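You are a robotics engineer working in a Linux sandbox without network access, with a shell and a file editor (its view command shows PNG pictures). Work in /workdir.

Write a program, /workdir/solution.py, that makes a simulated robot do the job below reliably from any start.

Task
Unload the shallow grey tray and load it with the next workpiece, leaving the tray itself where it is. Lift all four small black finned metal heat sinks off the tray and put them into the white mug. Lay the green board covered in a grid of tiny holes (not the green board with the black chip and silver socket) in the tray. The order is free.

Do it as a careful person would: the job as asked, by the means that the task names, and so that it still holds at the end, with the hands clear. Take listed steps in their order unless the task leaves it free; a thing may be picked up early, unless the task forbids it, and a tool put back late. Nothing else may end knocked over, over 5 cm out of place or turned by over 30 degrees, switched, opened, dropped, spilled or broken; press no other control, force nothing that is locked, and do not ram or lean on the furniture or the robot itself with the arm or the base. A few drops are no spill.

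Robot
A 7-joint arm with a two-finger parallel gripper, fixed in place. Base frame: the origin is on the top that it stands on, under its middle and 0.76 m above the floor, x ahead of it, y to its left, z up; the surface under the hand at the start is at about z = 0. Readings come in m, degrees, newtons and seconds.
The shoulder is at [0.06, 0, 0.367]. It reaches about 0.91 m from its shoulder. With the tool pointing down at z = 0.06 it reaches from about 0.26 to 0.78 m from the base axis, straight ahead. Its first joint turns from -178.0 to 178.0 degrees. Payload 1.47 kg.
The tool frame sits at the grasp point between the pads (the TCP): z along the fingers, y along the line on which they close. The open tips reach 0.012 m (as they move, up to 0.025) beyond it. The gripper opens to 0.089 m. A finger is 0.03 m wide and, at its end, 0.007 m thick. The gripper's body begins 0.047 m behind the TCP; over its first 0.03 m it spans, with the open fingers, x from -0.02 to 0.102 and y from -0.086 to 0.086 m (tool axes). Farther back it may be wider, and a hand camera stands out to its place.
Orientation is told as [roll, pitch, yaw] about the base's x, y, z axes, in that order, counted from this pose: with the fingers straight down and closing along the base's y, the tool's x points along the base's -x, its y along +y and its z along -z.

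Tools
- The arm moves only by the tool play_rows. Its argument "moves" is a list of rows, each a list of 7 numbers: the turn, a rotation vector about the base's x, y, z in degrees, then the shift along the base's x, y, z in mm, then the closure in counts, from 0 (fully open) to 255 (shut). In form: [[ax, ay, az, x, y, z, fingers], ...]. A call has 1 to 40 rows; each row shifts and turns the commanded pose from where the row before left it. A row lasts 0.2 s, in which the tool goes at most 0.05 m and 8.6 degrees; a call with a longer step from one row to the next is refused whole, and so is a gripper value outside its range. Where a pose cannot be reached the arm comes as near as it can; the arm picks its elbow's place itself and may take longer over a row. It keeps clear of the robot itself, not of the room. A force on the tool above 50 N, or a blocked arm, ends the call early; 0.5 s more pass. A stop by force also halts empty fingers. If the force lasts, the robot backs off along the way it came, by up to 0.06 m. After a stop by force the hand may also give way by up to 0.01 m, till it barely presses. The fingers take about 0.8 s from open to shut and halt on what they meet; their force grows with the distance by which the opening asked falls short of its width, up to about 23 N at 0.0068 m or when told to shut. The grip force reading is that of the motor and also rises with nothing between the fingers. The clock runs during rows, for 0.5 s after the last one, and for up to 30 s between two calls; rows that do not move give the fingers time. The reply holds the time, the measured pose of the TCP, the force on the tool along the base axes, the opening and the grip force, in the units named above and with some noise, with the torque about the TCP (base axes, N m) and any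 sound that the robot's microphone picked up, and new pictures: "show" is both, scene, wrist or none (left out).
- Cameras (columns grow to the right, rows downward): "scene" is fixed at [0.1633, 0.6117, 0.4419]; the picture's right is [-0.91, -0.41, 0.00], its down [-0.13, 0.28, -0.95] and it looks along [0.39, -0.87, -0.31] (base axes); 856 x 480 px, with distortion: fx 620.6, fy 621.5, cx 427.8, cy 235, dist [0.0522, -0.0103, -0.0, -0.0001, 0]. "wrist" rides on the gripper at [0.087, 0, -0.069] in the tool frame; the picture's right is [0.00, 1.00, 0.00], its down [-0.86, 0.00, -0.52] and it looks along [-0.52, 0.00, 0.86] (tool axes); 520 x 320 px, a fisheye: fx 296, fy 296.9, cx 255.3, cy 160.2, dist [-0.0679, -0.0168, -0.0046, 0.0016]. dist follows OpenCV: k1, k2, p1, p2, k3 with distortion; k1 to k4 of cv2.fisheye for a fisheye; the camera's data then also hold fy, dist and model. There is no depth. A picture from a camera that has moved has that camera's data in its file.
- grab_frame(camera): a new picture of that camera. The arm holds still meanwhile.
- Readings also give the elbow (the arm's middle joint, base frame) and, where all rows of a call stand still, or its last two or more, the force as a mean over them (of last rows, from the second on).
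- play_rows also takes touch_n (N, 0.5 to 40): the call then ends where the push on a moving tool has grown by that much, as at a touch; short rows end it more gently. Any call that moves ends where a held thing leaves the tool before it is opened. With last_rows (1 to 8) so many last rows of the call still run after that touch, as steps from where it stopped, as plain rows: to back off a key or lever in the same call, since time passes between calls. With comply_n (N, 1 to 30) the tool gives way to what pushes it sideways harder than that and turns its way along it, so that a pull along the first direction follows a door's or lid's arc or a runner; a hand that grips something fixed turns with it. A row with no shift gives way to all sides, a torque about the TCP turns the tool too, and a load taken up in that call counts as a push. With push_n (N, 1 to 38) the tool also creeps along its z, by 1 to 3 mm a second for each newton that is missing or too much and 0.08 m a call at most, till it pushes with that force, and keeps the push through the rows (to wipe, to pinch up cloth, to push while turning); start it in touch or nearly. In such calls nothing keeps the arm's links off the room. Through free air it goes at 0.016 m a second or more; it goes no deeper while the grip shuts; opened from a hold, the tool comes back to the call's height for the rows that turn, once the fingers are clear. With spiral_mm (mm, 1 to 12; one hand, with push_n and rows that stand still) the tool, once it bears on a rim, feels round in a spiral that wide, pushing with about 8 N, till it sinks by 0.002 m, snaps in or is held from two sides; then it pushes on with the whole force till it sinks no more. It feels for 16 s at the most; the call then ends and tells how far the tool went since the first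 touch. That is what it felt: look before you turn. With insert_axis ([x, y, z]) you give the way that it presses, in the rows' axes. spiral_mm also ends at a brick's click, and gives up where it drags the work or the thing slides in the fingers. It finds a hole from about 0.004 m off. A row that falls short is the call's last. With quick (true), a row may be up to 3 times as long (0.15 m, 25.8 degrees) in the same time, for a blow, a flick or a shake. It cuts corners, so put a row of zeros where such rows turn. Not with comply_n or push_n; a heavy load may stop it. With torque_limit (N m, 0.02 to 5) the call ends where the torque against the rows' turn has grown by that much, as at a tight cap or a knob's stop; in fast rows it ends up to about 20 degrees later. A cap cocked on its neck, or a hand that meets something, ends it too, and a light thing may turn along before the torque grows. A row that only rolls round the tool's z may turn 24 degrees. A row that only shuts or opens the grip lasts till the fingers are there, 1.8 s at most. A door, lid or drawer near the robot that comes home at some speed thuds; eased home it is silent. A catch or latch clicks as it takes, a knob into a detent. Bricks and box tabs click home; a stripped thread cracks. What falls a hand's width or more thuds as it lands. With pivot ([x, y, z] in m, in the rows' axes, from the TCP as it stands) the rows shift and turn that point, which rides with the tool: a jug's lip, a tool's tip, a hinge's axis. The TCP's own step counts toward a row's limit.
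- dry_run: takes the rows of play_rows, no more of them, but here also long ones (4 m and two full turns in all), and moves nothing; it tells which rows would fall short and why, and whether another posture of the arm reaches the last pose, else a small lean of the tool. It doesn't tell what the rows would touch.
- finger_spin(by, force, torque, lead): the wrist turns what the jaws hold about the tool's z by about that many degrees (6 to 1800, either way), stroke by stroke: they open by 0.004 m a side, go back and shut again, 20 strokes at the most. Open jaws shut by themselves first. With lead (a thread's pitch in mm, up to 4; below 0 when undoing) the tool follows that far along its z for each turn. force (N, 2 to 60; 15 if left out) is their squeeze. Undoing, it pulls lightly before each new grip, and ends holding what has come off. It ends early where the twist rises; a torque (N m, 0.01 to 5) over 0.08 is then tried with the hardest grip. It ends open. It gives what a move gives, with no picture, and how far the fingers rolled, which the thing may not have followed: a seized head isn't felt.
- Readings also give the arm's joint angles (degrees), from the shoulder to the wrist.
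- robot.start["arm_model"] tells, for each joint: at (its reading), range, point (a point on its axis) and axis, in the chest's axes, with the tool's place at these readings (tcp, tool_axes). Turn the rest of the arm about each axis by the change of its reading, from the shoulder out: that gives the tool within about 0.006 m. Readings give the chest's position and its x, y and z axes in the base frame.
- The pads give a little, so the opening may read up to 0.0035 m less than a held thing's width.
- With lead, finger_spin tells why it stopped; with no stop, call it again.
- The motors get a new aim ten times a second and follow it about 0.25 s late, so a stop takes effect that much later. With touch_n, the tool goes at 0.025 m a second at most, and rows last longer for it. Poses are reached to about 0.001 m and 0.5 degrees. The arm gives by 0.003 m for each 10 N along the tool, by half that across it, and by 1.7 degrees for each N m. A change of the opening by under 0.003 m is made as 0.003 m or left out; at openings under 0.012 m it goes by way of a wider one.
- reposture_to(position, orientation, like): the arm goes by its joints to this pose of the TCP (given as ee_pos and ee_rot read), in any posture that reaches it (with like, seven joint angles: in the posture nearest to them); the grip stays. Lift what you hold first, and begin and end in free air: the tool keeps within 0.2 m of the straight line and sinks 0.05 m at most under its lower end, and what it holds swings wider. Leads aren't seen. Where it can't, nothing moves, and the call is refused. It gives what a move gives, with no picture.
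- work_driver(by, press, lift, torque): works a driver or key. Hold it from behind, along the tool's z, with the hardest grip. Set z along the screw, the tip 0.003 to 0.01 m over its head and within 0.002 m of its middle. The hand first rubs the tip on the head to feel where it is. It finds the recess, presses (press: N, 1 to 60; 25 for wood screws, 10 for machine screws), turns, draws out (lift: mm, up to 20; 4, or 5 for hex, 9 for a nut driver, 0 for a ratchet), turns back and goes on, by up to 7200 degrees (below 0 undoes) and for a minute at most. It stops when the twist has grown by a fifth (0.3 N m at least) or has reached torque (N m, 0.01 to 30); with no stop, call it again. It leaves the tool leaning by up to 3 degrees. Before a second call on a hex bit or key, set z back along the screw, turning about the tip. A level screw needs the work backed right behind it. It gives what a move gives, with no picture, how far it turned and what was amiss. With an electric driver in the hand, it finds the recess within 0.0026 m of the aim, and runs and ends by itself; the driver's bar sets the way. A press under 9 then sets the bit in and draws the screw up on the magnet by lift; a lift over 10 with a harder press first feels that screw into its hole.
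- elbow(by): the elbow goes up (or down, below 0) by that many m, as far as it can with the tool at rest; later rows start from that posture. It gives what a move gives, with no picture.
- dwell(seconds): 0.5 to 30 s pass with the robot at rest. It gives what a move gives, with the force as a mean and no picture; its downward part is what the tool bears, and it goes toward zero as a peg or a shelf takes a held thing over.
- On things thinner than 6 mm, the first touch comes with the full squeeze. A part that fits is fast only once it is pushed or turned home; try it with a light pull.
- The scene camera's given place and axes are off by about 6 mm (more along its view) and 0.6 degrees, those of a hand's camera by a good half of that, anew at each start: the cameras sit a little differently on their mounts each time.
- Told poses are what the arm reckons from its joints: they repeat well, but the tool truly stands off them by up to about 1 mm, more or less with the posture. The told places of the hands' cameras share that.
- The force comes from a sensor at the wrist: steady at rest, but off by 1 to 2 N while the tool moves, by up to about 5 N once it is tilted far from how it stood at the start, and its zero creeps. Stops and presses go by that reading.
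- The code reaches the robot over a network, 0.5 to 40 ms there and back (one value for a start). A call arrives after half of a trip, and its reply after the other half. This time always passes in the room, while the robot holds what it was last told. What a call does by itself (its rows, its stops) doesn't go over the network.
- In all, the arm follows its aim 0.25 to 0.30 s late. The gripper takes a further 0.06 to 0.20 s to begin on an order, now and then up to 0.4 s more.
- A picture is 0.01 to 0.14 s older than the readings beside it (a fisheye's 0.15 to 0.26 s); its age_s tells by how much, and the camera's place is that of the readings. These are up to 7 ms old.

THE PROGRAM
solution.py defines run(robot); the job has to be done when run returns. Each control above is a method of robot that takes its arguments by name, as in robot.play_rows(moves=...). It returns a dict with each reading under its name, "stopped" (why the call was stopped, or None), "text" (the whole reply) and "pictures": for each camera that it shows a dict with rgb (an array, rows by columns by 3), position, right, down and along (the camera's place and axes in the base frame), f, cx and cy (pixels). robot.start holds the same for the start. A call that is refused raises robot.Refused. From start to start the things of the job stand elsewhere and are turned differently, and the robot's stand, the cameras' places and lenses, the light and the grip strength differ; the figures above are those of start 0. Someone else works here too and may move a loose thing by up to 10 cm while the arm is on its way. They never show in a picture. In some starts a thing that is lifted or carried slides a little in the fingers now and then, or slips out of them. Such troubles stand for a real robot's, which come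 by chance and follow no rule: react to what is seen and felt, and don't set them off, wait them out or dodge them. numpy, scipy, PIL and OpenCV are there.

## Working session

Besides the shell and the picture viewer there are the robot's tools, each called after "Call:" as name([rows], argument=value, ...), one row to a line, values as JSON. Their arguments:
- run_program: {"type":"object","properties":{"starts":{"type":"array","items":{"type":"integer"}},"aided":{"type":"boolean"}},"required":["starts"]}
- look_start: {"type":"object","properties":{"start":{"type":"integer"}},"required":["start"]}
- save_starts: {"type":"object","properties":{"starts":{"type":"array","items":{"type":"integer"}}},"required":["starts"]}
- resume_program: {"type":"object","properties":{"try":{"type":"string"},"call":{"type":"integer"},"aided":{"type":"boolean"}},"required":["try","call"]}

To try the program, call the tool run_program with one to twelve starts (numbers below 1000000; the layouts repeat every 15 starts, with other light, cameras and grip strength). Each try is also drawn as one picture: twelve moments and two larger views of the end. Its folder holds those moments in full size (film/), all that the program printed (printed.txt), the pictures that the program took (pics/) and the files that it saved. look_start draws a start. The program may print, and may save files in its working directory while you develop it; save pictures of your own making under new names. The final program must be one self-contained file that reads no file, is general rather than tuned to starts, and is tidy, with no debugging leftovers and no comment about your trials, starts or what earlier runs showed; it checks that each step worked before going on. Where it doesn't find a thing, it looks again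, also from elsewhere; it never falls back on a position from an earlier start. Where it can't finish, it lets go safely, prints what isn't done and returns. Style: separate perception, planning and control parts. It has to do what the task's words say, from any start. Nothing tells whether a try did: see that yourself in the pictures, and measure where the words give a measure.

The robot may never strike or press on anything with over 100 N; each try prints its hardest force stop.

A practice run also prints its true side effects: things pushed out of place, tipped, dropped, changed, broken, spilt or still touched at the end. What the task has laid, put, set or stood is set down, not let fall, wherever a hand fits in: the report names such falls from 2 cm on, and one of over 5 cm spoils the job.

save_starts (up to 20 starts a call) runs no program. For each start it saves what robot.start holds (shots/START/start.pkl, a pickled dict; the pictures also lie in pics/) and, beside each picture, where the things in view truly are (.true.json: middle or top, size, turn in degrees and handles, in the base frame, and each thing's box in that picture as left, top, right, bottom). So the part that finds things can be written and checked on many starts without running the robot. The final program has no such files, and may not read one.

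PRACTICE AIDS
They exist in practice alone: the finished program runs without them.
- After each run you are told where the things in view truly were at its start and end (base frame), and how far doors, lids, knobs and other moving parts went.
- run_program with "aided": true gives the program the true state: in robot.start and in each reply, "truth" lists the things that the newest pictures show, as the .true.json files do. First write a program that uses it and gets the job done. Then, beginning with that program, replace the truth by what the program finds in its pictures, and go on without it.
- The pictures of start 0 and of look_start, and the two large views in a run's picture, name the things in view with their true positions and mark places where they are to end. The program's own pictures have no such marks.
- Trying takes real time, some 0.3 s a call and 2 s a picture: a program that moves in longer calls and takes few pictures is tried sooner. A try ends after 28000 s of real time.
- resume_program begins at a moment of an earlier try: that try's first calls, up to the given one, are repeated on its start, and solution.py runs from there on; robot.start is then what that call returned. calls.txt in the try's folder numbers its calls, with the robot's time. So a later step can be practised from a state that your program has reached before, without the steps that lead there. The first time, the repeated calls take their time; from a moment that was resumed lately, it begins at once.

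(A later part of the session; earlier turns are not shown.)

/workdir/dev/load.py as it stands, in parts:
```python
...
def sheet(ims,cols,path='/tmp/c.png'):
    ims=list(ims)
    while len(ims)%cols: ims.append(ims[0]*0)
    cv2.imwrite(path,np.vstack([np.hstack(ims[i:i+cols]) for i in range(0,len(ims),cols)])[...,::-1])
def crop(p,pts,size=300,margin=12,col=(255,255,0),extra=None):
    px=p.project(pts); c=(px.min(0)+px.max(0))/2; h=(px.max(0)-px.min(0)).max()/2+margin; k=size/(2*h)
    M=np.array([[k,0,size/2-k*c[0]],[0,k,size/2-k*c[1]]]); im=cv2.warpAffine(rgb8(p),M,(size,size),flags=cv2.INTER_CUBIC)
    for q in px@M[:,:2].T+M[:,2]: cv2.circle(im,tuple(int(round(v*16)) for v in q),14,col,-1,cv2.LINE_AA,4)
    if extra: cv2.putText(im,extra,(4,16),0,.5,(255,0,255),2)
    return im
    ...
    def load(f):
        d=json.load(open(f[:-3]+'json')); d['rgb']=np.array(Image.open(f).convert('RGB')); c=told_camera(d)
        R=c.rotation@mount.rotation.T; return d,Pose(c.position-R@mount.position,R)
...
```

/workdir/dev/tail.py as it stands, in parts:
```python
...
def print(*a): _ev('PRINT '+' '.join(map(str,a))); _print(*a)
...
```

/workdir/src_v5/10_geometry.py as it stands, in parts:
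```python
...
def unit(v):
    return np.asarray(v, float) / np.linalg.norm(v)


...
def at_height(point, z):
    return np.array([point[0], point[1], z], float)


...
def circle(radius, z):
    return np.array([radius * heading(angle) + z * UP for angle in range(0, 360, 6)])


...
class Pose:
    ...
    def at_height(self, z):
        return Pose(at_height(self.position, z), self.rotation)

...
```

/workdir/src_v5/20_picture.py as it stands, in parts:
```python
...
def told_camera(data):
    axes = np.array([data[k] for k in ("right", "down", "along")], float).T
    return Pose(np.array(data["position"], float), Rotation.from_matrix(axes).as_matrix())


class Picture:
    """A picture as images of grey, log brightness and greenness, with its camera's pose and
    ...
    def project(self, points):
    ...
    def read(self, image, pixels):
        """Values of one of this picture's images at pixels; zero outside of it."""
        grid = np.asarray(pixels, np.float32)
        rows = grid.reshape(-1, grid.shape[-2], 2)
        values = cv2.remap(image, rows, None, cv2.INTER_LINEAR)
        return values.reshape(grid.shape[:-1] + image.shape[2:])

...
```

Call:
run_program(starts=[300,301,302,303,304,305,306,307,308,309,310,311])

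```text
start 300: the program ran to its end; ended at 233 s after 150 calls; force stops 0; side effects: none; picture: runs/038_start300/film.png
truly, at the start (base frame, m): heat sink middle [0.43, 0.043, 0.012], turned 180.0 degrees; mug middle [0.546, -0.269, 0.048], turned -30.0 degrees; heat sink middle [0.43, 0.008, 0.012], turned 180.0 degrees; heat sink middle [0.43, -0.028, 0.012], turned 180.0 degrees; heat sink middle [0.438, -0.069, 0.012], turned 176.0 degrees; perforated prototyping board middle [0.797, -0.02, 0.013], turned -171.0 degrees; grey battery tray top [0.43, -0.01, 0.003], turned -90.0 degrees; micro servo bag middle [0.687, -0.103, 0.032], turned -91.0 degrees; jumper wire bag middle [0.656, -0.098, 0.023], turned -173.0 degrees; usb lead bag middle [0.662, -0.127, 0.027], turned -173.0 degrees; blue case latch middle [0.635, 0.051, 0.036], turned to 24.0 degrees (shut 0.0, open 168.0); clear parts case middle [0.633, -0.014, 0.019], turned -173.0 degrees; parts case lid middle [0.656, -0.13, 0.015], turned to 191.4 degrees (shut 0.0, open 194.0); light sensor bag middle [0.7, -0.035, 0.004], turned 6.0 degrees; temperature sensor bag middle [0.701, -0.008, 0.006], turned 32.0 degrees; tilt sensor bag middle [0.659, -0.004, 0.004], turned 86.0 degrees
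truly, at the end (base frame, m): mug middle [0.545, -0.269, 0.048], turned -30.0 degrees; heat sink middle [0.53, -0.254, 0.063], turned 180.0 degrees; perforated prototyping board middle [0.427, -0.012, 0.011], turned 178.0 degrees; grey battery tray top [0.428, -0.011, 0.003], turned -90.0 degrees; grey battery tray middle [0.428, -0.011, 0.006], turned -90.0 degrees; battery holder bag middle [0.526, -0.125, 0.008], turned 13.0 degrees; white mini breadboard middle [0.593, -0.042, 0.006], turned -177.0 degrees; buzzer bag middle [0.606, 0.011, 0.006], turned -87.0 degrees; blue case latch middle [0.635, 0.051, 0.036], turned to 24.0 degrees (shut 0.0, open 168.0); clear parts case middle [0.633, -0.014, 0.019], turned -173.0 degrees; jumper wire bag middle [0.656, -0.098, 0.023], turned -173.0 degrees; tilt sensor bag middle [0.659, -0.004, 0.004], turned 86.0 degrees; usb lead bag middle [0.662, -0.127, 0.027], turned -173.0 degrees; push button bag middle [0.682, 0.018, 0.006], turned -51.0 degrees; parts case lid middle [0.656, -0.13, 0.015], turned to 191.4 degrees (shut 0.0, open 194.0); micro servo bag middle [0.687, -0.103, 0.032], turned -91.0 degrees
truly, parts that move: blue case latch turns from 0 (shut) to 168 (open) degrees: 24 at the start, 24 to 24 on the way, 24 at the end; parts case lid turns from 0 (shut) to 194 (open) degrees: 191.4 at the start, 191.4 to 191.4 on the way, 191.4 at the end; brown box flap turns from 0 (shut) to 150 (open) degrees: -0 at the start, -0 to -0 on the way, -0 at the end

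start 301: the program ran to its end; ended at 228 s after 150 calls; force stops 0; side effects: none; picture: runs/038_start301/film.png
truly, at the start (base frame, m): heat sink middle [0.309, 0.37, 0.012], turned -135.0 degrees; mug middle [0.611, 0.231, 0.048], turned 15.0 degrees; heat sink middle [0.334, 0.345, 0.012], turned -135.0 degrees; heat sink middle [0.359, 0.32, 0.012], turned -135.0 degrees; heat sink middle [0.384, 0.295, 0.012], turned -135.0 degrees; perforated prototyping board middle [0.613, 0.585, 0.013], turned -126.0 degrees; grey battery tray top [0.346, 0.332, 0.003], turned -45.0 degrees; grey battery tray middle [0.346, 0.332, 0.006], turned -45.0 degrees; blue case latch middle [0.448, 0.52, 0.036], turned to 24.0 degrees (shut 0.0, open 168.0); buzzer bag middle [0.456, 0.472, 0.006], turned -42.0 degrees; white mini breadboard middle [0.484, 0.425, 0.006], turned -131.0 degrees
truly, at the end (base frame, m): mug middle [0.61, 0.231, 0.048], turned 15.0 degrees; heat sink middle [0.591, 0.227, 0.063], turned -131.0 degrees; perforated prototyping board middle [0.346, 0.33, 0.011], turned -134.0 degrees; grey battery tray top [0.345, 0.331, 0.003], turned -44.0 degrees; grey battery tray middle [0.345, 0.331, 0.006], turned -44.0 degrees; battery holder bag middle [0.496, 0.319, 0.008], turned 58.0 degrees; white mini breadboard middle [0.484, 0.425, 0.006], turned -131.0 degrees; buzzer bag middle [0.456, 0.472, 0.006], turned -42.0 degrees; blue case latch middle [0.448, 0.52, 0.036], turned to 24.0 degrees (shut 0.0, open 168.0); clear parts case middle [0.493, 0.473, 0.019], turned -128.0 degrees; jumper wire bag middle [0.568, 0.43, 0.023], turned -128.0 degrees; tilt sensor bag middle [0.504, 0.499, 0.004], turned 131.0 degrees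; usb lead bag middle [0.593, 0.414, 0.027], turned -128.0 degrees; push button bag middle [0.504, 0.53, 0.006], turned -6.0 degrees; parts case lid middle [0.592, 0.408, 0.015], turned to 191.4 degrees (shut 0.0, open 194.0); micro servo bag middle [0.594, 0.448, 0.032], turned -46.0 degrees
truly, parts that move: blue case latch turns from 0 (shut) to 168 (open) degrees: 24 at the start, 24 to 24 on the way, 24 at the end; parts case lid turns from 0 (shut) to 194 (open) degrees: 191.4 at the start, 191.4 to 191.4 on the way, 191.4 at the end; brown box flap turns from 0 (shut) to 150 (open) degrees: -0 at the start, -0 to -0 on the way, -0 at the end

start 302: the program ran to its end; ended at 225 s after 149 calls; force stops 0; side effects: none; picture: runs/038_start302/film.png
truly, at the start (base frame, m): heat sink middle [0.53, 0.043, 0.012], turned 180.0 degrees; mug middle [0.645, -0.269, 0.048], turned -30.0 degrees; heat sink middle [0.53, 0.008, 0.012], turned 180.0 degrees; heat sink middle [0.53, -0.028, 0.012], turned 180.0 degrees; heat sink middle [0.53, -0.063, 0.012], turned 180.0 degrees; perforated prototyping board middle [0.897, -0.021, 0.013], turned -172.0 degrees; grey battery tray top [0.53, -0.01, 0.003], turned -90.0 degrees; grey battery tray middle [0.53, -0.01, 0.006], turned -90.0 degrees
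truly, at the end (base frame, m): mug middle [0.645, -0.269, 0.048], turned -30.0 degrees; heat sink middle [0.629, -0.258, 0.063], turned 179.0 degrees; perforated prototyping board middle [0.528, -0.008, 0.011], turned -179.0 degrees; grey battery tray top [0.528, -0.01, 0.003], turned -89.0 degrees; grey battery tray middle [0.528, -0.01, 0.006], turned -89.0 degrees; battery holder bag middle [0.626, -0.125, 0.008], turned 13.0 degrees; white mini breadboard middle [0.693, -0.043, 0.006], turned -177.0 degrees; buzzer bag middle [0.706, 0.01, 0.006], turned -87.0 degrees; blue case latch middle [0.735, 0.05, 0.036], turned to 24.0 degrees (shut 0.0, open 168.0); clear parts case middle [0.733, -0.014, 0.019], turned -173.0 degrees; tilt sensor bag middle [0.759, -0.004, 0.004], turned 86.0 degrees; jumper wire bag middle [0.756, -0.098, 0.023], turned -173.0 degrees; push button bag middle [0.782, 0.018, 0.006], turned -51.0 degrees; usb lead bag middle [0.762, -0.128, 0.027], turned -173.0 degrees; parts case lid middle [0.756, -0.131, 0.015], turned to 191.4 degrees (shut 0.0, open 194.0); micro servo bag middle [0.787, -0.103, 0.032], turned -91.0 degrees
truly, parts that move: blue case latch turns from 0 (shut) to 168 (open) degrees: 24 at the start, 24 to 24 on the way, 24 at the end; parts case lid turns from 0 (shut) to 194 (open) degrees: 191.4 at the start, 191.4 to 191.4 on the way, 191.4 at the end; brown box flap turns from 0 (shut) to 150 (open) degrees: -0 at the start, -0 to -0 on the way, -0 at the end

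start 303: the program ran to its end; ended at 232 s after 151 calls; force stops 0; side effects: none; picture: runs/038_start303/film.png
truly, at the start (base frame, m): heat sink middle [0.309, 0.37, 0.012], turned -135.0 degrees; mug middle [0.611, 0.231, 0.048], turned 15.0 degrees; heat sink middle [0.334, 0.345, 0.012], turned -135.0 degrees; heat sink middle [0.359, 0.32, 0.012], turned -135.0 degrees; heat sink middle [0.384, 0.295, 0.012], turned -135.0 degrees; perforated prototyping board middle [0.614, 0.585, 0.013], turned -126.0 degrees; grey battery tray top [0.346, 0.332, 0.003], turned -45.0 degrees; usb lead bag middle [0.593, 0.413, 0.027], turned -128.0 degrees; jumper wire bag middle [0.569, 0.43, 0.023], turned -128.0 degrees; micro servo bag middle [0.594, 0.448, 0.032], turned -46.0 degrees; parts case lid middle [0.592, 0.407, 0.015], turned to 191.4 degrees (shut 0.0, open 194.0); white mini breadboard middle [0.485, 0.424, 0.006], turned -132.0 degrees; 220 ohm resistor bag middle [0.605, 0.322, 0.02], turned -86.0 degrees; battery holder bag middle [0.496, 0.319, 0.008], turned 58.0 degrees; clear parts case middle [0.493, 0.473, 0.019], turned -128.0 degrees; 1 kilohm resistor bag middle [0.618, 0.332, 0.017], turned -45.0 degrees
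truly, at the end (base frame, m): mug middle [0.611, 0.231, 0.048], turned 14.0 degrees; heat sink middle [0.594, 0.228, 0.063], turned -130.0 degrees; perforated prototyping board middle [0.347, 0.335, 0.011], turned -135.0 degrees; grey battery tray top [0.346, 0.331, 0.003], turned -45.0 degrees; grey battery tray middle [0.346, 0.331, 0.006], turned -45.0 degrees; battery holder bag middle [0.496, 0.319, 0.008], turned 58.0 degrees; white mini breadboard middle [0.485, 0.424, 0.006], turned -132.0 degrees; buzzer bag middle [0.456, 0.472, 0.006], turned -42.0 degrees; blue case latch middle [0.449, 0.52, 0.036], turned to 24.0 degrees (shut 0.0, open 168.0); clear parts case middle [0.493, 0.473, 0.019], turned -128.0 degrees; tilt sensor bag middle [0.504, 0.499, 0.004], turned 131.0 degrees; jumper wire bag middle [0.569, 0.43, 0.023], turned -128.0 degrees; push button bag middle [0.504, 0.53, 0.006], turned -6.0 degrees; usb lead bag middle [0.593, 0.413, 0.027], turned -128.0 degrees; parts case lid middle [0.592, 0.407, 0.015], turned to 191.4 degrees (shut 0.0, open 194.0); micro servo bag middle [0.594, 0.448, 0.032], turned -46.0 degrees
truly, parts that move: parts case lid turns from 0 (shut) to 194 (open) degrees: 191.4 at the start, 191.4 to 191.4 on the way, 191.4 at the end; blue case latch turns from 0 (shut) to 168 (open) degrees: 24 at the start, 24 to 24 on the way, 24 at the end; brown box flap turns from 0 (shut) to 150 (open) degrees: -0 at the start, -0 to -0 on the way, -0 at the end

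start 304: the program ran to its end; ended at 222 s after 146 calls; force stops 0; side effects: none; picture: runs/038_start304/film.png
truly, at the start (base frame, m): heat sink middle [0.53, 0.043, 0.012], turned 180.0 degrees; mug middle [0.645, -0.269, 0.048], turned -30.0 degrees; heat sink middle [0.53, 0.008, 0.012], turned 180.0 degrees; heat sink middle [0.53, -0.028, 0.012], turned 180.0 degrees; heat sink middle [0.53, -0.063, 0.012], turned 180.0 degrees; perforated prototyping board middle [0.897, -0.021, 0.013], turned -172.0 degrees; grey battery tray top [0.53, -0.01, 0.003], turned -90.0 degrees; laptop lid middle [0.393, -0.397, 0.138], turned to 106.0 degrees (shut 0.0, open 125.0); enter key middle [0.279, -0.247, 0.022], slid to -0.0 (shut 0.0, open 0.002); laptop power button middle [0.264, -0.33, 0.022], slid to -0.0 (shut 0.0, open 0.002); black laptop middle [0.401, -0.242, 0.011], turned -134.0 degrees; transistor bag middle [0.15, -0.207, 0.005]; laptop charger mains plug middle [0.17, -0.453, 0.1], turned 180.0 degrees; board power switch middle [0.057, -0.241, 0.022], slid to 0.0 (shut 0.0, open 0.012); red usb stick middle [0.184, -0.366, 0.004], turned -165.0 degrees; blue nine volt battery middle [0.06, -0.347, 0.041], turned -177.0 degrees
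truly, at the end (base frame, m): mug middle [0.645, -0.268, 0.048], turned -29.0 degrees; perforated prototyping board middle [0.526, -0.009, 0.011], turned 180.0 degrees; grey battery tray top [0.528, -0.01, 0.003], turned -90.0 degrees; grey battery tray middle [0.528, -0.01, 0.006], turned -90.0 degrees; battery holder bag middle [0.626, -0.125, 0.008], turned 13.0 degrees; white mini breadboard middle [0.693, -0.043, 0.006], turned -177.0 degrees; buzzer bag middle [0.706, 0.01, 0.006], turned -87.0 degrees; blue case latch middle [0.735, 0.05, 0.036], turned to 24.0 degrees (shut 0.0, open 168.0); clear parts case middle [0.733, -0.014, 0.019], turned -173.0 degrees; tilt sensor bag middle [0.759, -0.004, 0.004], turned 86.0 degrees; jumper wire bag middle [0.756, -0.098, 0.023], turned -173.0 degrees; push button bag middle [0.782, 0.018, 0.006], turned -51.0 degrees; usb lead bag middle [0.762, -0.128, 0.027], turned -173.0 degrees; parts case lid middle [0.756, -0.131, 0.015], turned to 191.4 degrees (shut 0.0, open 194.0); micro servo bag middle [0.787, -0.103, 0.032], turned -91.0 degrees; 220 ohm resistor bag middle [0.705, -0.2, 0.02], turned -131.0 degrees
truly, parts that move: laptop lid turns from 0 (shut) to 125 (open) degrees: 106 at the start, 106 to 106 on the way, 106 at the end; enter key slides from 0 (shut) to 2 (open) mm: -0 at the start, -0 to -0 on the way, -0 at the end; laptop power button slides from 0 (shut) to 2 (open) mm: -0 at the start, -0 to -0 on the way, -0 at the end; board power switch slides from 0 (shut) to 12 (open) mm: 0 at the start, 0 to 0 on the way, 0 at the end; blue case latch turns from 0 (shut) to 168 (open) degrees: 24 at the start, 24 to 24 on the way, 24 at the end; parts case lid turns from 0 (shut) to 194 (open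) degrees: 191.4 at the start, 191.4 to 191.4 on the way, 191.4 at the end; brown box flap turns from 0 (shut) to 150 (open) degrees: -0 at the start, -0 to -0 on the way, -0 at the end

start 305: the program ran to its end; ended at 223 s after 151 calls; force stops 0; side effects: none; picture: runs/038_start305/film.png
truly, at the start (base frame, m): heat sink middle [0.309, 0.37, 0.012], turned -135.0 degrees; mug middle [0.611, 0.231, 0.048], turned 15.0 degrees; heat sink middle [0.334, 0.345, 0.012], turned -135.0 degrees; heat sink middle [0.359, 0.32, 0.012], turned -135.0 degrees; heat sink middle [0.384, 0.295, 0.012], turned -135.0 degrees; perforated prototyping board middle [0.614, 0.585, 0.013], turned -126.0 degrees; grey battery tray top [0.346, 0.332, 0.003], turned -45.0 degrees; usb lead bag middle [0.593, 0.413, 0.027], turned -128.0 degrees; jumper wire bag middle [0.569, 0.43, 0.023], turned -128.0 degrees; micro servo bag middle [0.594, 0.448, 0.032], turned -46.0 degrees; parts case lid middle [0.592, 0.407, 0.015], turned to 191.4 degrees (shut 0.0, open 194.0); white mini breadboard middle [0.485, 0.424, 0.006], turned -132.0 degrees; 220 ohm resistor bag middle [0.605, 0.322, 0.02], turned -86.0 degrees; battery holder bag middle [0.496, 0.319, 0.008], turned 58.0 degrees; clear parts case middle [0.493, 0.473, 0.019], turned -128.0 degrees; 1 kilohm resistor bag middle [0.618, 0.332, 0.017], turned -45.0 degrees
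truly, at the end (base frame, m): mug middle [0.611, 0.231, 0.048], turned 14.0 degrees; heat sink middle [0.594, 0.229, 0.063], turned -131.0 degrees; perforated prototyping board middle [0.349, 0.332, 0.011], turned -135.0 degrees; grey battery tray top [0.347, 0.332, 0.003], turned -45.0 degrees; grey battery tray middle [0.347, 0.332, 0.006], turned -45.0 degrees; battery holder bag middle [0.496, 0.319, 0.008], turned 58.0 degrees; white mini breadboard middle [0.485, 0.424, 0.006], turned -132.0 degrees; buzzer bag middle [0.456, 0.472, 0.006], turned -42.0 degrees; blue case latch middle [0.449, 0.52, 0.036], turned to 24.0 degrees (shut 0.0, open 168.0); clear parts case middle [0.493, 0.473, 0.019], turned -128.0 degrees; jumper wire bag middle [0.569, 0.43, 0.023], turned -128.0 degrees; tilt sensor bag middle [0.504, 0.499, 0.004], turned 131.0 degrees; usb lead bag middle [0.593, 0.413, 0.027], turned -128.0 degrees; push button bag middle [0.504, 0.53, 0.006], turned -6.0 degrees; parts case lid middle [0.592, 0.407, 0.015], turned to 191.4 degrees (shut 0.0, open 194.0); micro servo bag middle [0.594, 0.448, 0.032], turned -46.0 degrees
truly, parts that move: parts case lid turns from 0 (shut) to 194 (open) degrees: 191.4 at the start, 191.4 to 191.4 on the way, 191.4 at the end; blue case latch turns from 0 (shut) to 168 (open) degrees: 24 at the start, 24 to 24 on the way, 24 at the end; brown box flap turns from 0 (shut) to 150 (open) degrees: -0 at the start, -0 to -0 on the way, -0 at the end

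start 306: the program ran to its end; ended at 281 s after 180 calls; force stops 0; side effects: none; picture: runs/038_start306/film.png
truly, at the start (base frame, m): heat sink middle [0.53, 0.043, 0.012], turned -180.0 degrees; mug middle [0.646, -0.269, 0.048], turned -30.0 degrees; heat sink middle [0.53, 0.008, 0.012], turned -180.0 degrees; heat sink middle [0.53, -0.028, 0.012], turned -180.0 degrees; heat sink middle [0.53, -0.063, 0.012], turned -180.0 degrees; perforated prototyping board middle [0.897, -0.02, 0.013], turned -171.0 degrees; grey battery tray top [0.53, -0.01, 0.003], turned -90.0 degrees; blue case latch middle [0.735, 0.051, 0.036], turned to 24.0 degrees (shut 0.0, open 168.0); white mini breadboard middle [0.693, -0.042, 0.006], turned -177.0 degrees; jumper wire bag middle [0.756, -0.098, 0.023], turned -173.0 degrees; clear parts case middle [0.733, -0.014, 0.019], turned -173.0 degrees; micro servo bag middle [0.787, -0.103, 0.032], turned -91.0 degrees; buzzer bag middle [0.706, 0.011, 0.006], turned -87.0 degrees; usb lead bag middle [0.762, -0.127, 0.027], turned -173.0 degrees; battery holder bag middle [0.626, -0.125, 0.008], turned 13.0 degrees; parts case lid middle [0.756, -0.13, 0.015], turned to 191.4 degrees (shut 0.0, open 194.0)
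truly, at the end (base frame, m): mug middle [0.645, -0.268, 0.048], turned -29.0 degrees; heat sink middle [0.63, -0.256, 0.063], turned 179.0 degrees; perforated prototyping board middle [0.53, -0.011, 0.011], turned 179.0 degrees; grey battery tray top [0.531, -0.01, 0.003], turned -90.0 degrees; grey battery tray middle [0.531, -0.01, 0.006], turned -90.0 degrees; battery holder bag middle [0.626, -0.125, 0.008], turned 13.0 degrees; white mini breadboard middle [0.693, -0.042, 0.006], turned -176.0 degrees; buzzer bag middle [0.706, 0.011, 0.006], turned -87.0 degrees; blue case latch middle [0.735, 0.051, 0.036], turned to 24.0 degrees (shut 0.0, open 168.0); clear parts case middle [0.733, -0.014, 0.019], turned -173.0 degrees; jumper wire bag middle [0.756, -0.098, 0.023], turned -173.0 degrees; tilt sensor bag middle [0.759, -0.004, 0.004], turned 86.0 degrees; usb lead bag middle [0.762, -0.127, 0.027], turned -173.0 degrees; push button bag middle [0.782, 0.018, 0.006], turned -51.0 degrees; parts case lid middle [0.756, -0.13, 0.015], turned to 191.4 degrees (shut 0.0, open 194.0); micro servo bag middle [0.787, -0.103, 0.032], turned -91.0 degrees
truly, parts that move: blue case latch turns from 0 (shut) to 168 (open) degrees: 24 at the start, 24 to 24 on the way, 24 at the end; parts case lid turns from 0 (shut) to 194 (open) degrees: 191.4 at the start, 191.4 to 191.4 on the way, 191.4 at the end; brown box flap turns from 0 (shut) to 150 (open) degrees: -0 at the start, -0 to -0 on the way, -0 at the end
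Setback: it slipped out of the fingers.

start 307: the program ran to its end; ended at 219 s after 147 calls; force stops 0; side effects: none; picture: runs/038_start307/film.png
truly, at the start (base frame, m): heat sink middle [0.309, 0.37, 0.012], turned -135.0 degrees; mug middle [0.611, 0.231, 0.048], turned 15.0 degrees; heat sink middle [0.334, 0.345, 0.012], turned -135.0 degrees; heat sink middle [0.359, 0.32, 0.012], turned -135.0 degrees; heat sink middle [0.384, 0.295, 0.012], turned -135.0 degrees; perforated prototyping board middle [0.613, 0.585, 0.013], turned -126.0 degrees; grey battery tray top [0.346, 0.332, 0.003], turned -45.0 degrees; grey battery tray middle [0.346, 0.332, 0.006], turned -45.0 degrees
truly, at the end (base frame, m): mug middle [0.611, 0.231, 0.048], turned 15.0 degrees; heat sink middle [0.592, 0.229, 0.063], turned -131.0 degrees; perforated prototyping board middle [0.345, 0.328, 0.011], turned -135.0 degrees; grey battery tray top [0.345, 0.331, 0.003], turned -45.0 degrees; grey battery tray middle [0.345, 0.331, 0.006], turned -45.0 degrees; battery holder bag middle [0.496, 0.319, 0.008], turned 58.0 degrees; white mini breadboard middle [0.484, 0.425, 0.006], turned -131.0 degrees; buzzer bag middle [0.456, 0.472, 0.006], turned -42.0 degrees; blue case latch middle [0.448, 0.52, 0.036], turned to 24.0 degrees (shut 0.0, open 168.0); clear parts case middle [0.493, 0.473, 0.019], turned -128.0 degrees; jumper wire bag middle [0.568, 0.43, 0.023], turned -128.0 degrees; tilt sensor bag middle [0.504, 0.499, 0.004], turned 131.0 degrees; usb lead bag middle [0.593, 0.414, 0.027], turned -128.0 degrees; push button bag middle [0.504, 0.53, 0.006], turned -6.0 degrees; parts case lid middle [0.592, 0.408, 0.015], turned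 to 191.4 degrees (shut 0.0, open 194.0); micro servo bag middle [0.594, 0.448, 0.032], turned -46.0 degrees
truly, parts that move: blue case latch turns from 0 (shut) to 168 (open) degrees: 24 at the start, 24 to 24 on the way, 24 at the end; parts case lid turns from 0 (shut) to 194 (open) degrees: 191.4 at the start, 191.4 to 191.4 on the way, 191.4 at the end; brown box flap turns from 0 (shut) to 150 (open) degrees: -0 at the start, -0 to -0 on the way, -0 at the end

start 308: the program ran to its end; ended at 247 s after 162 calls; force stops 0; side effects: none; picture: runs/038_start308/film.png
truly, at the start (base frame, m): heat sink middle [0.53, 0.043, 0.012], turned 180.0 degrees; mug middle [0.645, -0.269, 0.048], turned -30.0 degrees; heat sink middle [0.53, 0.008, 0.012], turned 180.0 degrees; heat sink middle [0.53, -0.028, 0.012], turned 180.0 degrees; heat sink middle [0.53, -0.063, 0.012], turned 180.0 degrees; perforated prototyping board middle [0.897, -0.021, 0.013], turned -172.0 degrees; grey battery tray top [0.53, -0.01, 0.003], turned -90.0 degrees
truly, at the end (base frame, m): mug middle [0.645, -0.269, 0.048], turned -30.0 degrees; heat sink middle [0.629, -0.262, 0.063], turned 179.0 degrees; perforated prototyping board middle [0.529, -0.009, 0.011], turned -180.0 degrees; grey battery tray top [0.53, -0.01, 0.003], turned -90.0 degrees; grey battery tray middle [0.53, -0.01, 0.006], turned -90.0 degrees; battery holder bag middle [0.626, -0.125, 0.008], turned 13.0 degrees; white mini breadboard middle [0.693, -0.043, 0.006], turned -177.0 degrees; buzzer bag middle [0.706, 0.01, 0.006], turned -87.0 degrees; blue case latch middle [0.735, 0.05, 0.036], turned to 24.0 degrees (shut 0.0, open 168.0); clear parts case middle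 [0.733, -0.014, 0.019], turned -173.0 degrees; jumper wire bag middle [0.756, -0.098, 0.023], turned -173.0 degrees; tilt sensor bag middle [0.759, -0.004, 0.004], turned 86.0 degrees; push button bag middle [0.782, 0.018, 0.006], turned -51.0 degrees; usb lead bag middle [0.762, -0.128, 0.027], turned -173.0 degrees; parts case lid middle [0.756, -0.131, 0.015], turned to 191.4 degrees (shut 0.0, open 194.0); micro servo bag middle [0.787, -0.103, 0.032], turned -91.0 degrees
truly, parts that move: blue case latch turns from 0 (shut) to 168 (open) degrees: 24 at the start, 24 to 24 on the way, 24 at the end; parts case lid turns from 0 (shut) to 194 (open) degrees: 191.4 at the start, 191.4 to 191.4 on the way, 191.4 at the end; brown box flap turns from 0 (shut) to 150 (open) degrees: -0 at the start, -0 to -0 on the way, -0 at the end
Setback: the grasp missed.

start 309: the program ran to its end; ended at 217 s after 147 calls; force stops 0; side effects: none; picture: runs/038_start309/film.png
truly, at the start (base frame, m): heat sink middle [0.309, 0.37, 0.012], turned -135.0 degrees; mug middle [0.611, 0.231, 0.048], turned 15.0 degrees; heat sink middle [0.334, 0.345, 0.012], turned -135.0 degrees; heat sink middle [0.359, 0.32, 0.012], turned -135.0 degrees; heat sink middle [0.384, 0.295, 0.012], turned -135.0 degrees; perforated prototyping board middle [0.614, 0.585, 0.013], turned -126.0 degrees; grey battery tray top [0.346, 0.332, 0.003], turned -45.0 degrees; usb lead bag middle [0.593, 0.413, 0.027], turned -128.0 degrees; jumper wire bag middle [0.569, 0.43, 0.023], turned -128.0 degrees; micro servo bag middle [0.594, 0.448, 0.032], turned -46.0 degrees; parts case lid middle [0.592, 0.407, 0.015], turned to 191.4 degrees (shut 0.0, open 194.0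); white mini breadboard middle [0.485, 0.424, 0.006], turned -132.0 degrees; 220 ohm resistor bag middle [0.605, 0.322, 0.02], turned -86.0 degrees; battery holder bag middle [0.496, 0.319, 0.008], turned 58.0 degrees; clear parts case middle [0.493, 0.473, 0.019], turned -128.0 degrees; 1 kilohm resistor bag middle [0.618, 0.332, 0.017], turned -45.0 degrees
truly, at the end (base frame, m): mug middle [0.611, 0.231, 0.048], turned 15.0 degrees; perforated prototyping board middle [0.347, 0.329, 0.011], turned -135.0 degrees; grey battery tray top [0.345, 0.331, 0.003], turned -45.0 degrees; grey battery tray middle [0.345, 0.331, 0.006], turned -45.0 degrees; battery holder bag middle [0.496, 0.319, 0.008], turned 58.0 degrees; white mini breadboard middle [0.485, 0.424, 0.006], turned -132.0 degrees; buzzer bag middle [0.456, 0.472, 0.006], turned -42.0 degrees; blue case latch middle [0.449, 0.52, 0.036], turned to 24.0 degrees (shut 0.0, open 168.0); clear parts case middle [0.493, 0.473, 0.019], turned -128.0 degrees; jumper wire bag middle [0.569, 0.43, 0.023], turned -128.0 degrees; tilt sensor bag middle [0.504, 0.499, 0.004], turned 131.0 degrees; usb lead bag middle [0.593, 0.413, 0.027], turned -128.0 degrees; push button bag middle [0.504, 0.53, 0.006], turned -6.0 degrees; parts case lid middle [0.592, 0.407, 0.015], turned to 191.4 degrees (shut 0.0, open 194.0); 220 ohm resistor bag middle [0.605, 0.322, 0.02], turned -86.0 degrees; micro servo bag middle [0.594, 0.448, 0.032], turned -46.0 degrees
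truly, parts that move: parts case lid turns from 0 (shut) to 194 (open) degrees: 191.4 at the start, 191.4 to 191.4 on the way, 191.4 at the end; blue case latch turns from 0 (shut) to 168 (open) degrees: 24 at the start, 24 to 24 on the way, 24 at the end; brown box flap turns from 0 (shut) to 150 (open) degrees: -0 at the start, -0 to -0 on the way, -0 at the end

start 310: the program ran to its end; ended at 228 s after 150 calls; force stops 0; side effects: none; picture: runs/038_start310/film.png
truly, at the start (base frame, m): heat sink middle [0.53, 0.043, 0.012], turned 180.0 degrees; mug middle [0.645, -0.269, 0.048], turned -30.0 degrees; heat sink middle [0.53, 0.008, 0.012], turned 180.0 degrees; heat sink middle [0.53, -0.028, 0.012], turned 180.0 degrees; heat sink middle [0.53, -0.063, 0.012], turned 180.0 degrees; perforated prototyping board middle [0.897, -0.021, 0.013], turned -172.0 degrees; grey battery tray top [0.53, -0.01, 0.003], turned -90.0 degrees; grey battery tray middle [0.53, -0.01, 0.006], turned -90.0 degrees
truly, at the end (base frame, m): mug middle [0.645, -0.269, 0.048], turned -30.0 degrees; heat sink middle [0.63, -0.257, 0.063], turned 179.0 degrees; perforated prototyping board middle [0.528, -0.012, 0.011], turned -180.0 degrees; grey battery tray top [0.529, -0.01, 0.003], turned -90.0 degrees; grey battery tray middle [0.529, -0.01, 0.006], turned -90.0 degrees; battery holder bag middle [0.626, -0.125, 0.008], turned 13.0 degrees; white mini breadboard middle [0.693, -0.043, 0.006], turned -177.0 degrees; buzzer bag middle [0.706, 0.01, 0.006], turned -87.0 degrees; blue case latch middle [0.735, 0.05, 0.036], turned to 24.0 degrees (shut 0.0, open 168.0); clear parts case middle [0.733, -0.014, 0.019], turned -173.0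 degrees; jumper wire bag middle [0.756, -0.098, 0.023], turned -173.0 degrees; tilt sensor bag middle [0.759, -0.004, 0.004], turned 86.0 degrees; usb lead bag middle [0.762, -0.128, 0.027], turned -173.0 degrees; push button bag middle [0.782, 0.018, 0.006], turned -51.0 degrees; parts case lid middle [0.756, -0.131, 0.015], turned to 191.4 degrees (shut 0.0, open 194.0); micro servo bag middle [0.787, -0.103, 0.032], turned -91.0 degrees
truly, parts that move: blue case latch turns from 0 (shut) to 168 (open) degrees: 24 at the start, 24 to 24 on the way, 24 at the end; parts case lid turns from 0 (shut) to 194 (open) degrees: 191.4 at the start, 191.4 to 191.4 on the way, 191.4 at the end; brown box flap turns from 0 (shut) to 150 (open) degrees: -0 at the start, -0 to -0 on the way, -0 at the end

start 311: the program ran to its end; ended at 218 s after 150 calls; force stops 0; side effects: none; picture: runs/038_start311/film.png
truly, at the start (base frame, m): heat sink middle [0.309, 0.37, 0.012], turned -135.0 degrees; mug middle [0.611, 0.231, 0.048], turned 15.0 degrees; heat sink middle [0.334, 0.345, 0.012], turned -135.0 degrees; heat sink middle [0.359, 0.32, 0.012], turned -135.0 degrees; heat sink middle [0.384, 0.295, 0.012], turned -135.0 degrees; perforated prototyping board middle [0.613, 0.585, 0.013], turned -126.0 degrees; grey battery tray top [0.346, 0.332, 0.003], turned -45.0 degrees; grey battery tray middle [0.346, 0.332, 0.006], turned -45.0 degrees; battery holder bag middle [0.496, 0.319, 0.008], turned 58.0 degrees; blue case latch middle [0.448, 0.52, 0.036], turned to 24.0 degrees (shut 0.0, open 168.0); white mini breadboard middle [0.484, 0.425, 0.006], turned -131.0 degrees; buzzer bag middle [0.456, 0.472, 0.006], turned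 -42.0 degrees; lamp head middle [0.816, 0.354, 0.336], turned to -0.0 degrees (shut 0.0, open 50.0); clear parts case middle [0.493, 0.473, 0.019], turned -128.0 degrees; jumper wire bag middle [0.568, 0.43, 0.023], turned -128.0 degrees
truly, at the end (base frame, m): mug middle [0.611, 0.231, 0.048], turned 15.0 degrees; heat sink middle [0.592, 0.228, 0.063], turned -131.0 degrees; perforated prototyping board middle [0.348, 0.33, 0.011], turned -135.0 degrees; grey battery tray top [0.346, 0.332, 0.003], turned -45.0 degrees; grey battery tray middle [0.346, 0.332, 0.006], turned -45.0 degrees; battery holder bag middle [0.496, 0.319, 0.008], turned 58.0 degrees; white mini breadboard middle [0.484, 0.425, 0.006], turned -131.0 degrees; buzzer bag middle [0.456, 0.472, 0.006], turned -42.0 degrees; blue case latch middle [0.448, 0.52, 0.036], turned to 24.0 degrees (shut 0.0, open 168.0); clear parts case middle [0.493, 0.473, 0.019], turned -128.0 degrees; jumper wire bag middle [0.568, 0.43, 0.023], turned -128.0 degrees; tilt sensor bag middle [0.504, 0.499, 0.004], turned 131.0 degrees; usb lead bag middle [0.593, 0.414, 0.027], turned -128.0 degrees; push button bag middle [0.504, 0.53, 0.006], turned -6.0 degrees; parts case lid middle [0.592, 0.408, 0.015], turned to 191.4 degrees (shut 0.0, open 194.0); micro servo bag middle [0.594, 0.448, 0.032], turned -46.0 degrees
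truly, parts that move: blue case latch turns from 0 (shut) to 168 (open) degrees: 24 at the start, 24 to 24 on the way, 24 at the end; lamp head turns from 0 (shut) to 50 (open) degrees: -0 at the start, -0 to -0 on the way, -0 at the end; parts case lid turns from 0 (shut) to 194 (open) degrees: 191.4 at the start, 191.4 to 191.4 on the way, 191.4 at the end; brown box flap turns from 0 (shut) to 150 (open) degrees: -0 at the start, -0 to -0 on the way, -0 at the end
```

```bash
cd /workdir && ls runs/038_start304 runs/038_start304/pics | head -60; grep -n "left the tool" runs/038_start306/calls.txt | cut -c1-250; sed -n 1,12p runs/038_start306/calls.txt | cut -c1-200
```

```text
runs/038_start304:
calls.txt
film
film.png
pics
printed.txt
solution.py

runs/038_start304/pics:
000_scene.json
000_scene.png
000_wrist.json
000_wrist.png
001_scene.json
001_scene.png
005_wrist.json
005_wrist.png
010_wrist.json
010_wrist.png
013_wrist.json
013_wrist.png
014_scene.json
014_scene.png
017_wrist.json
017_wrist.png
025_wrist.json
025_wrist.png
033_wrist.json
033_wrist.png
038_wrist.json
038_wrist.png
046_wrist.json
046_wrist.png
052_wrist.json
052_wrist.png
061_wrist.json
061_wrist.png
066_wrist.json
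066_wrist.png
073_wrist.json
073_wrist.png
081_wrist.json
081_wrist.png
089_wrist.json
089_wrist.png
094_wrist.json
094_wrist.png
102_wrist.json
102_wrist.png
109_wrist.json
109_wrist.png
117_wrist.json
117_wrist.png
122_wrist.json
122_wrist.png
129_wrist.json
129_wrist.png
132_wrist.json
132_wrist.png
136_wrist.json
1 0.0 s grab_frame
2 6.8 s play_rows
3 7.8 s dwell
4 7.8 s grab_frame
5 9.2 s play_rows
6 11.3 s reposture_to
7 12.3 s dwell
8 12.3 s grab_frame
9 14.8 s play_rows
10 15.8 s dwell
11 15.9 s grab_frame
12 15.9 s grab_frame
```

View /workdir/runs/038_start304/film.png

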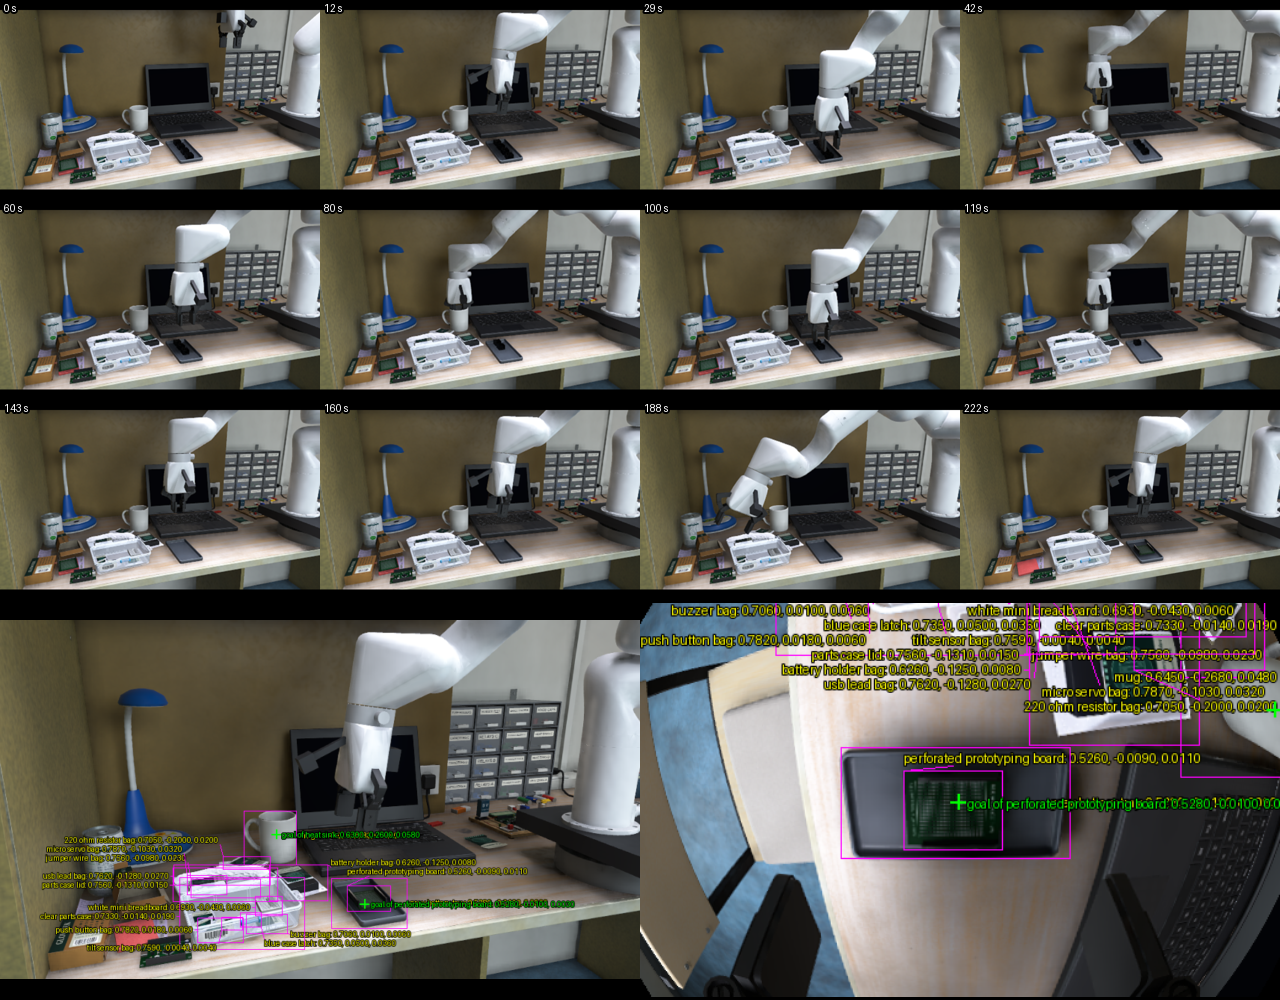

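View /workdir/runs/038_start306/film.png

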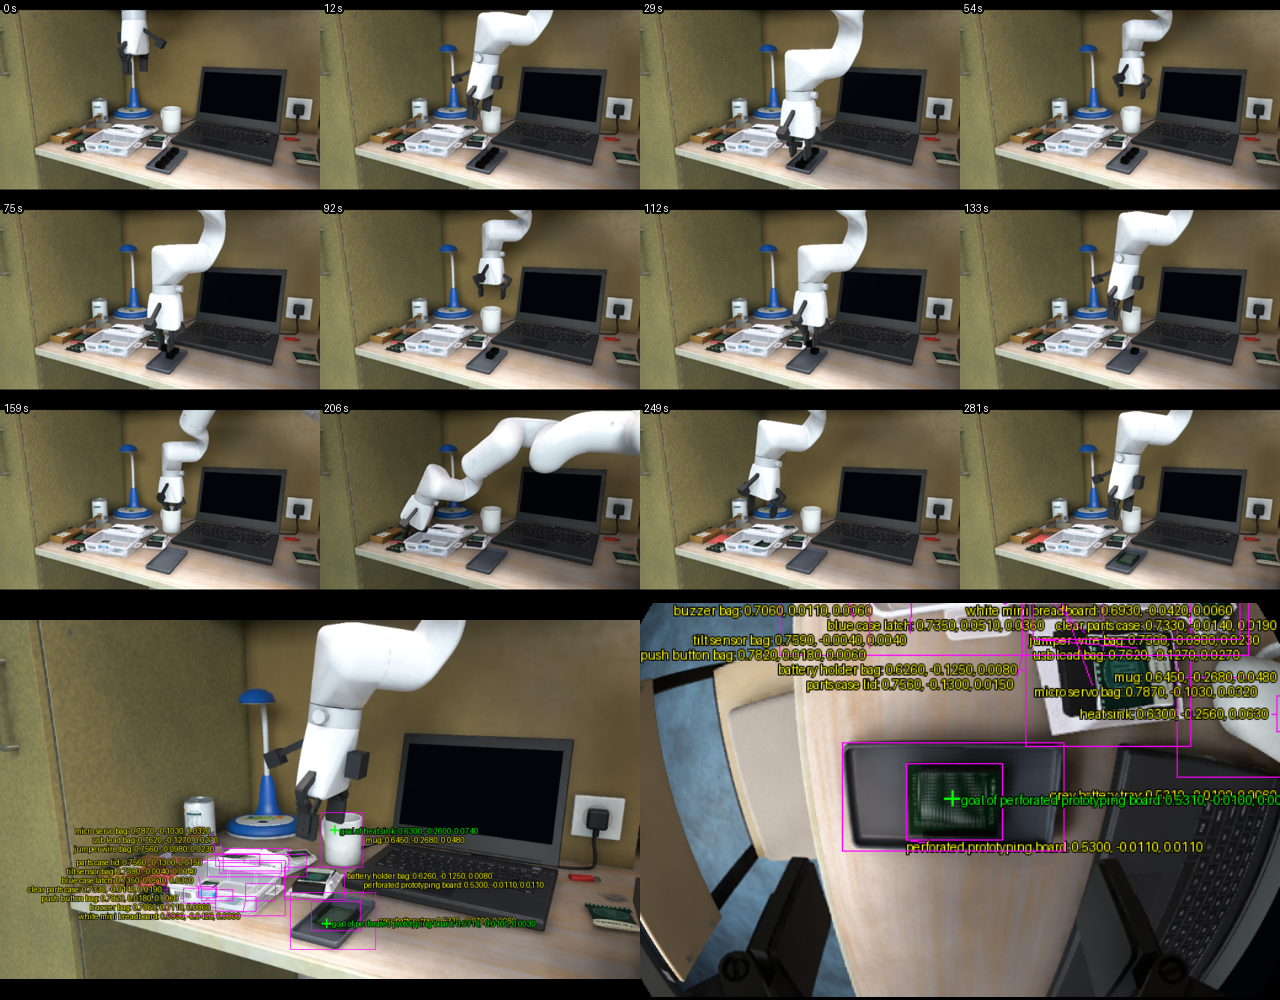

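```bash
cd /workdir && cat > /tmp/m.py <<'E'
exec(open('dev/load.py').read())
from PIL import Image
ims=[]
for name,c in (('038_start304',(0.629,-0.259)),('038_start309',(0.593,0.226)),('038_start302',(0.629,-0.259))):
    fs=sorted(glob.glob(f'runs/{name}/pics/*_wrist.png')); row=[]
    for f in fs:
        d=json.load(open(f[:-3]+'json')); d['rgb']=np.array(Image.open(f).convert('RGB')); p=Picture(d,told_camera(d))
        ring=at_height(c,0)+circle(0.04,0.095); px=p.project(ring)
        ray=p.camera.position-at_height(c,0.095); ang=np.degrees(np.arccos(unit(ray)[2]))
        if ((px>0)&(px<[520,320])).all(1).mean()>0.4: row.append((f,crop(p,ring,size=200,margin=6,extra=f'{name[-3:]}:{f[-13:-10]} {ang:.0f}')))
    print(name,[r[0][-13:-10] for r in row]); row=[r[1] for r in row][-12:]
    while len(row)<12: row.append(row[0]*0)
    ims+=row
sheet(ims,6)
E
python /tmp/m.py
```

```text
038_start304 ['000', '005', '033', '038', '061', '066', '089', '094', '117', '122', '136']
038_start309 ['000', '005', '034', '039', '062', '067', '091', '096', '119', '124', '137']
038_start302 ['000', '005', '034', '037', '042', '064', '069', '093', '098', '121', '126', '140']
```

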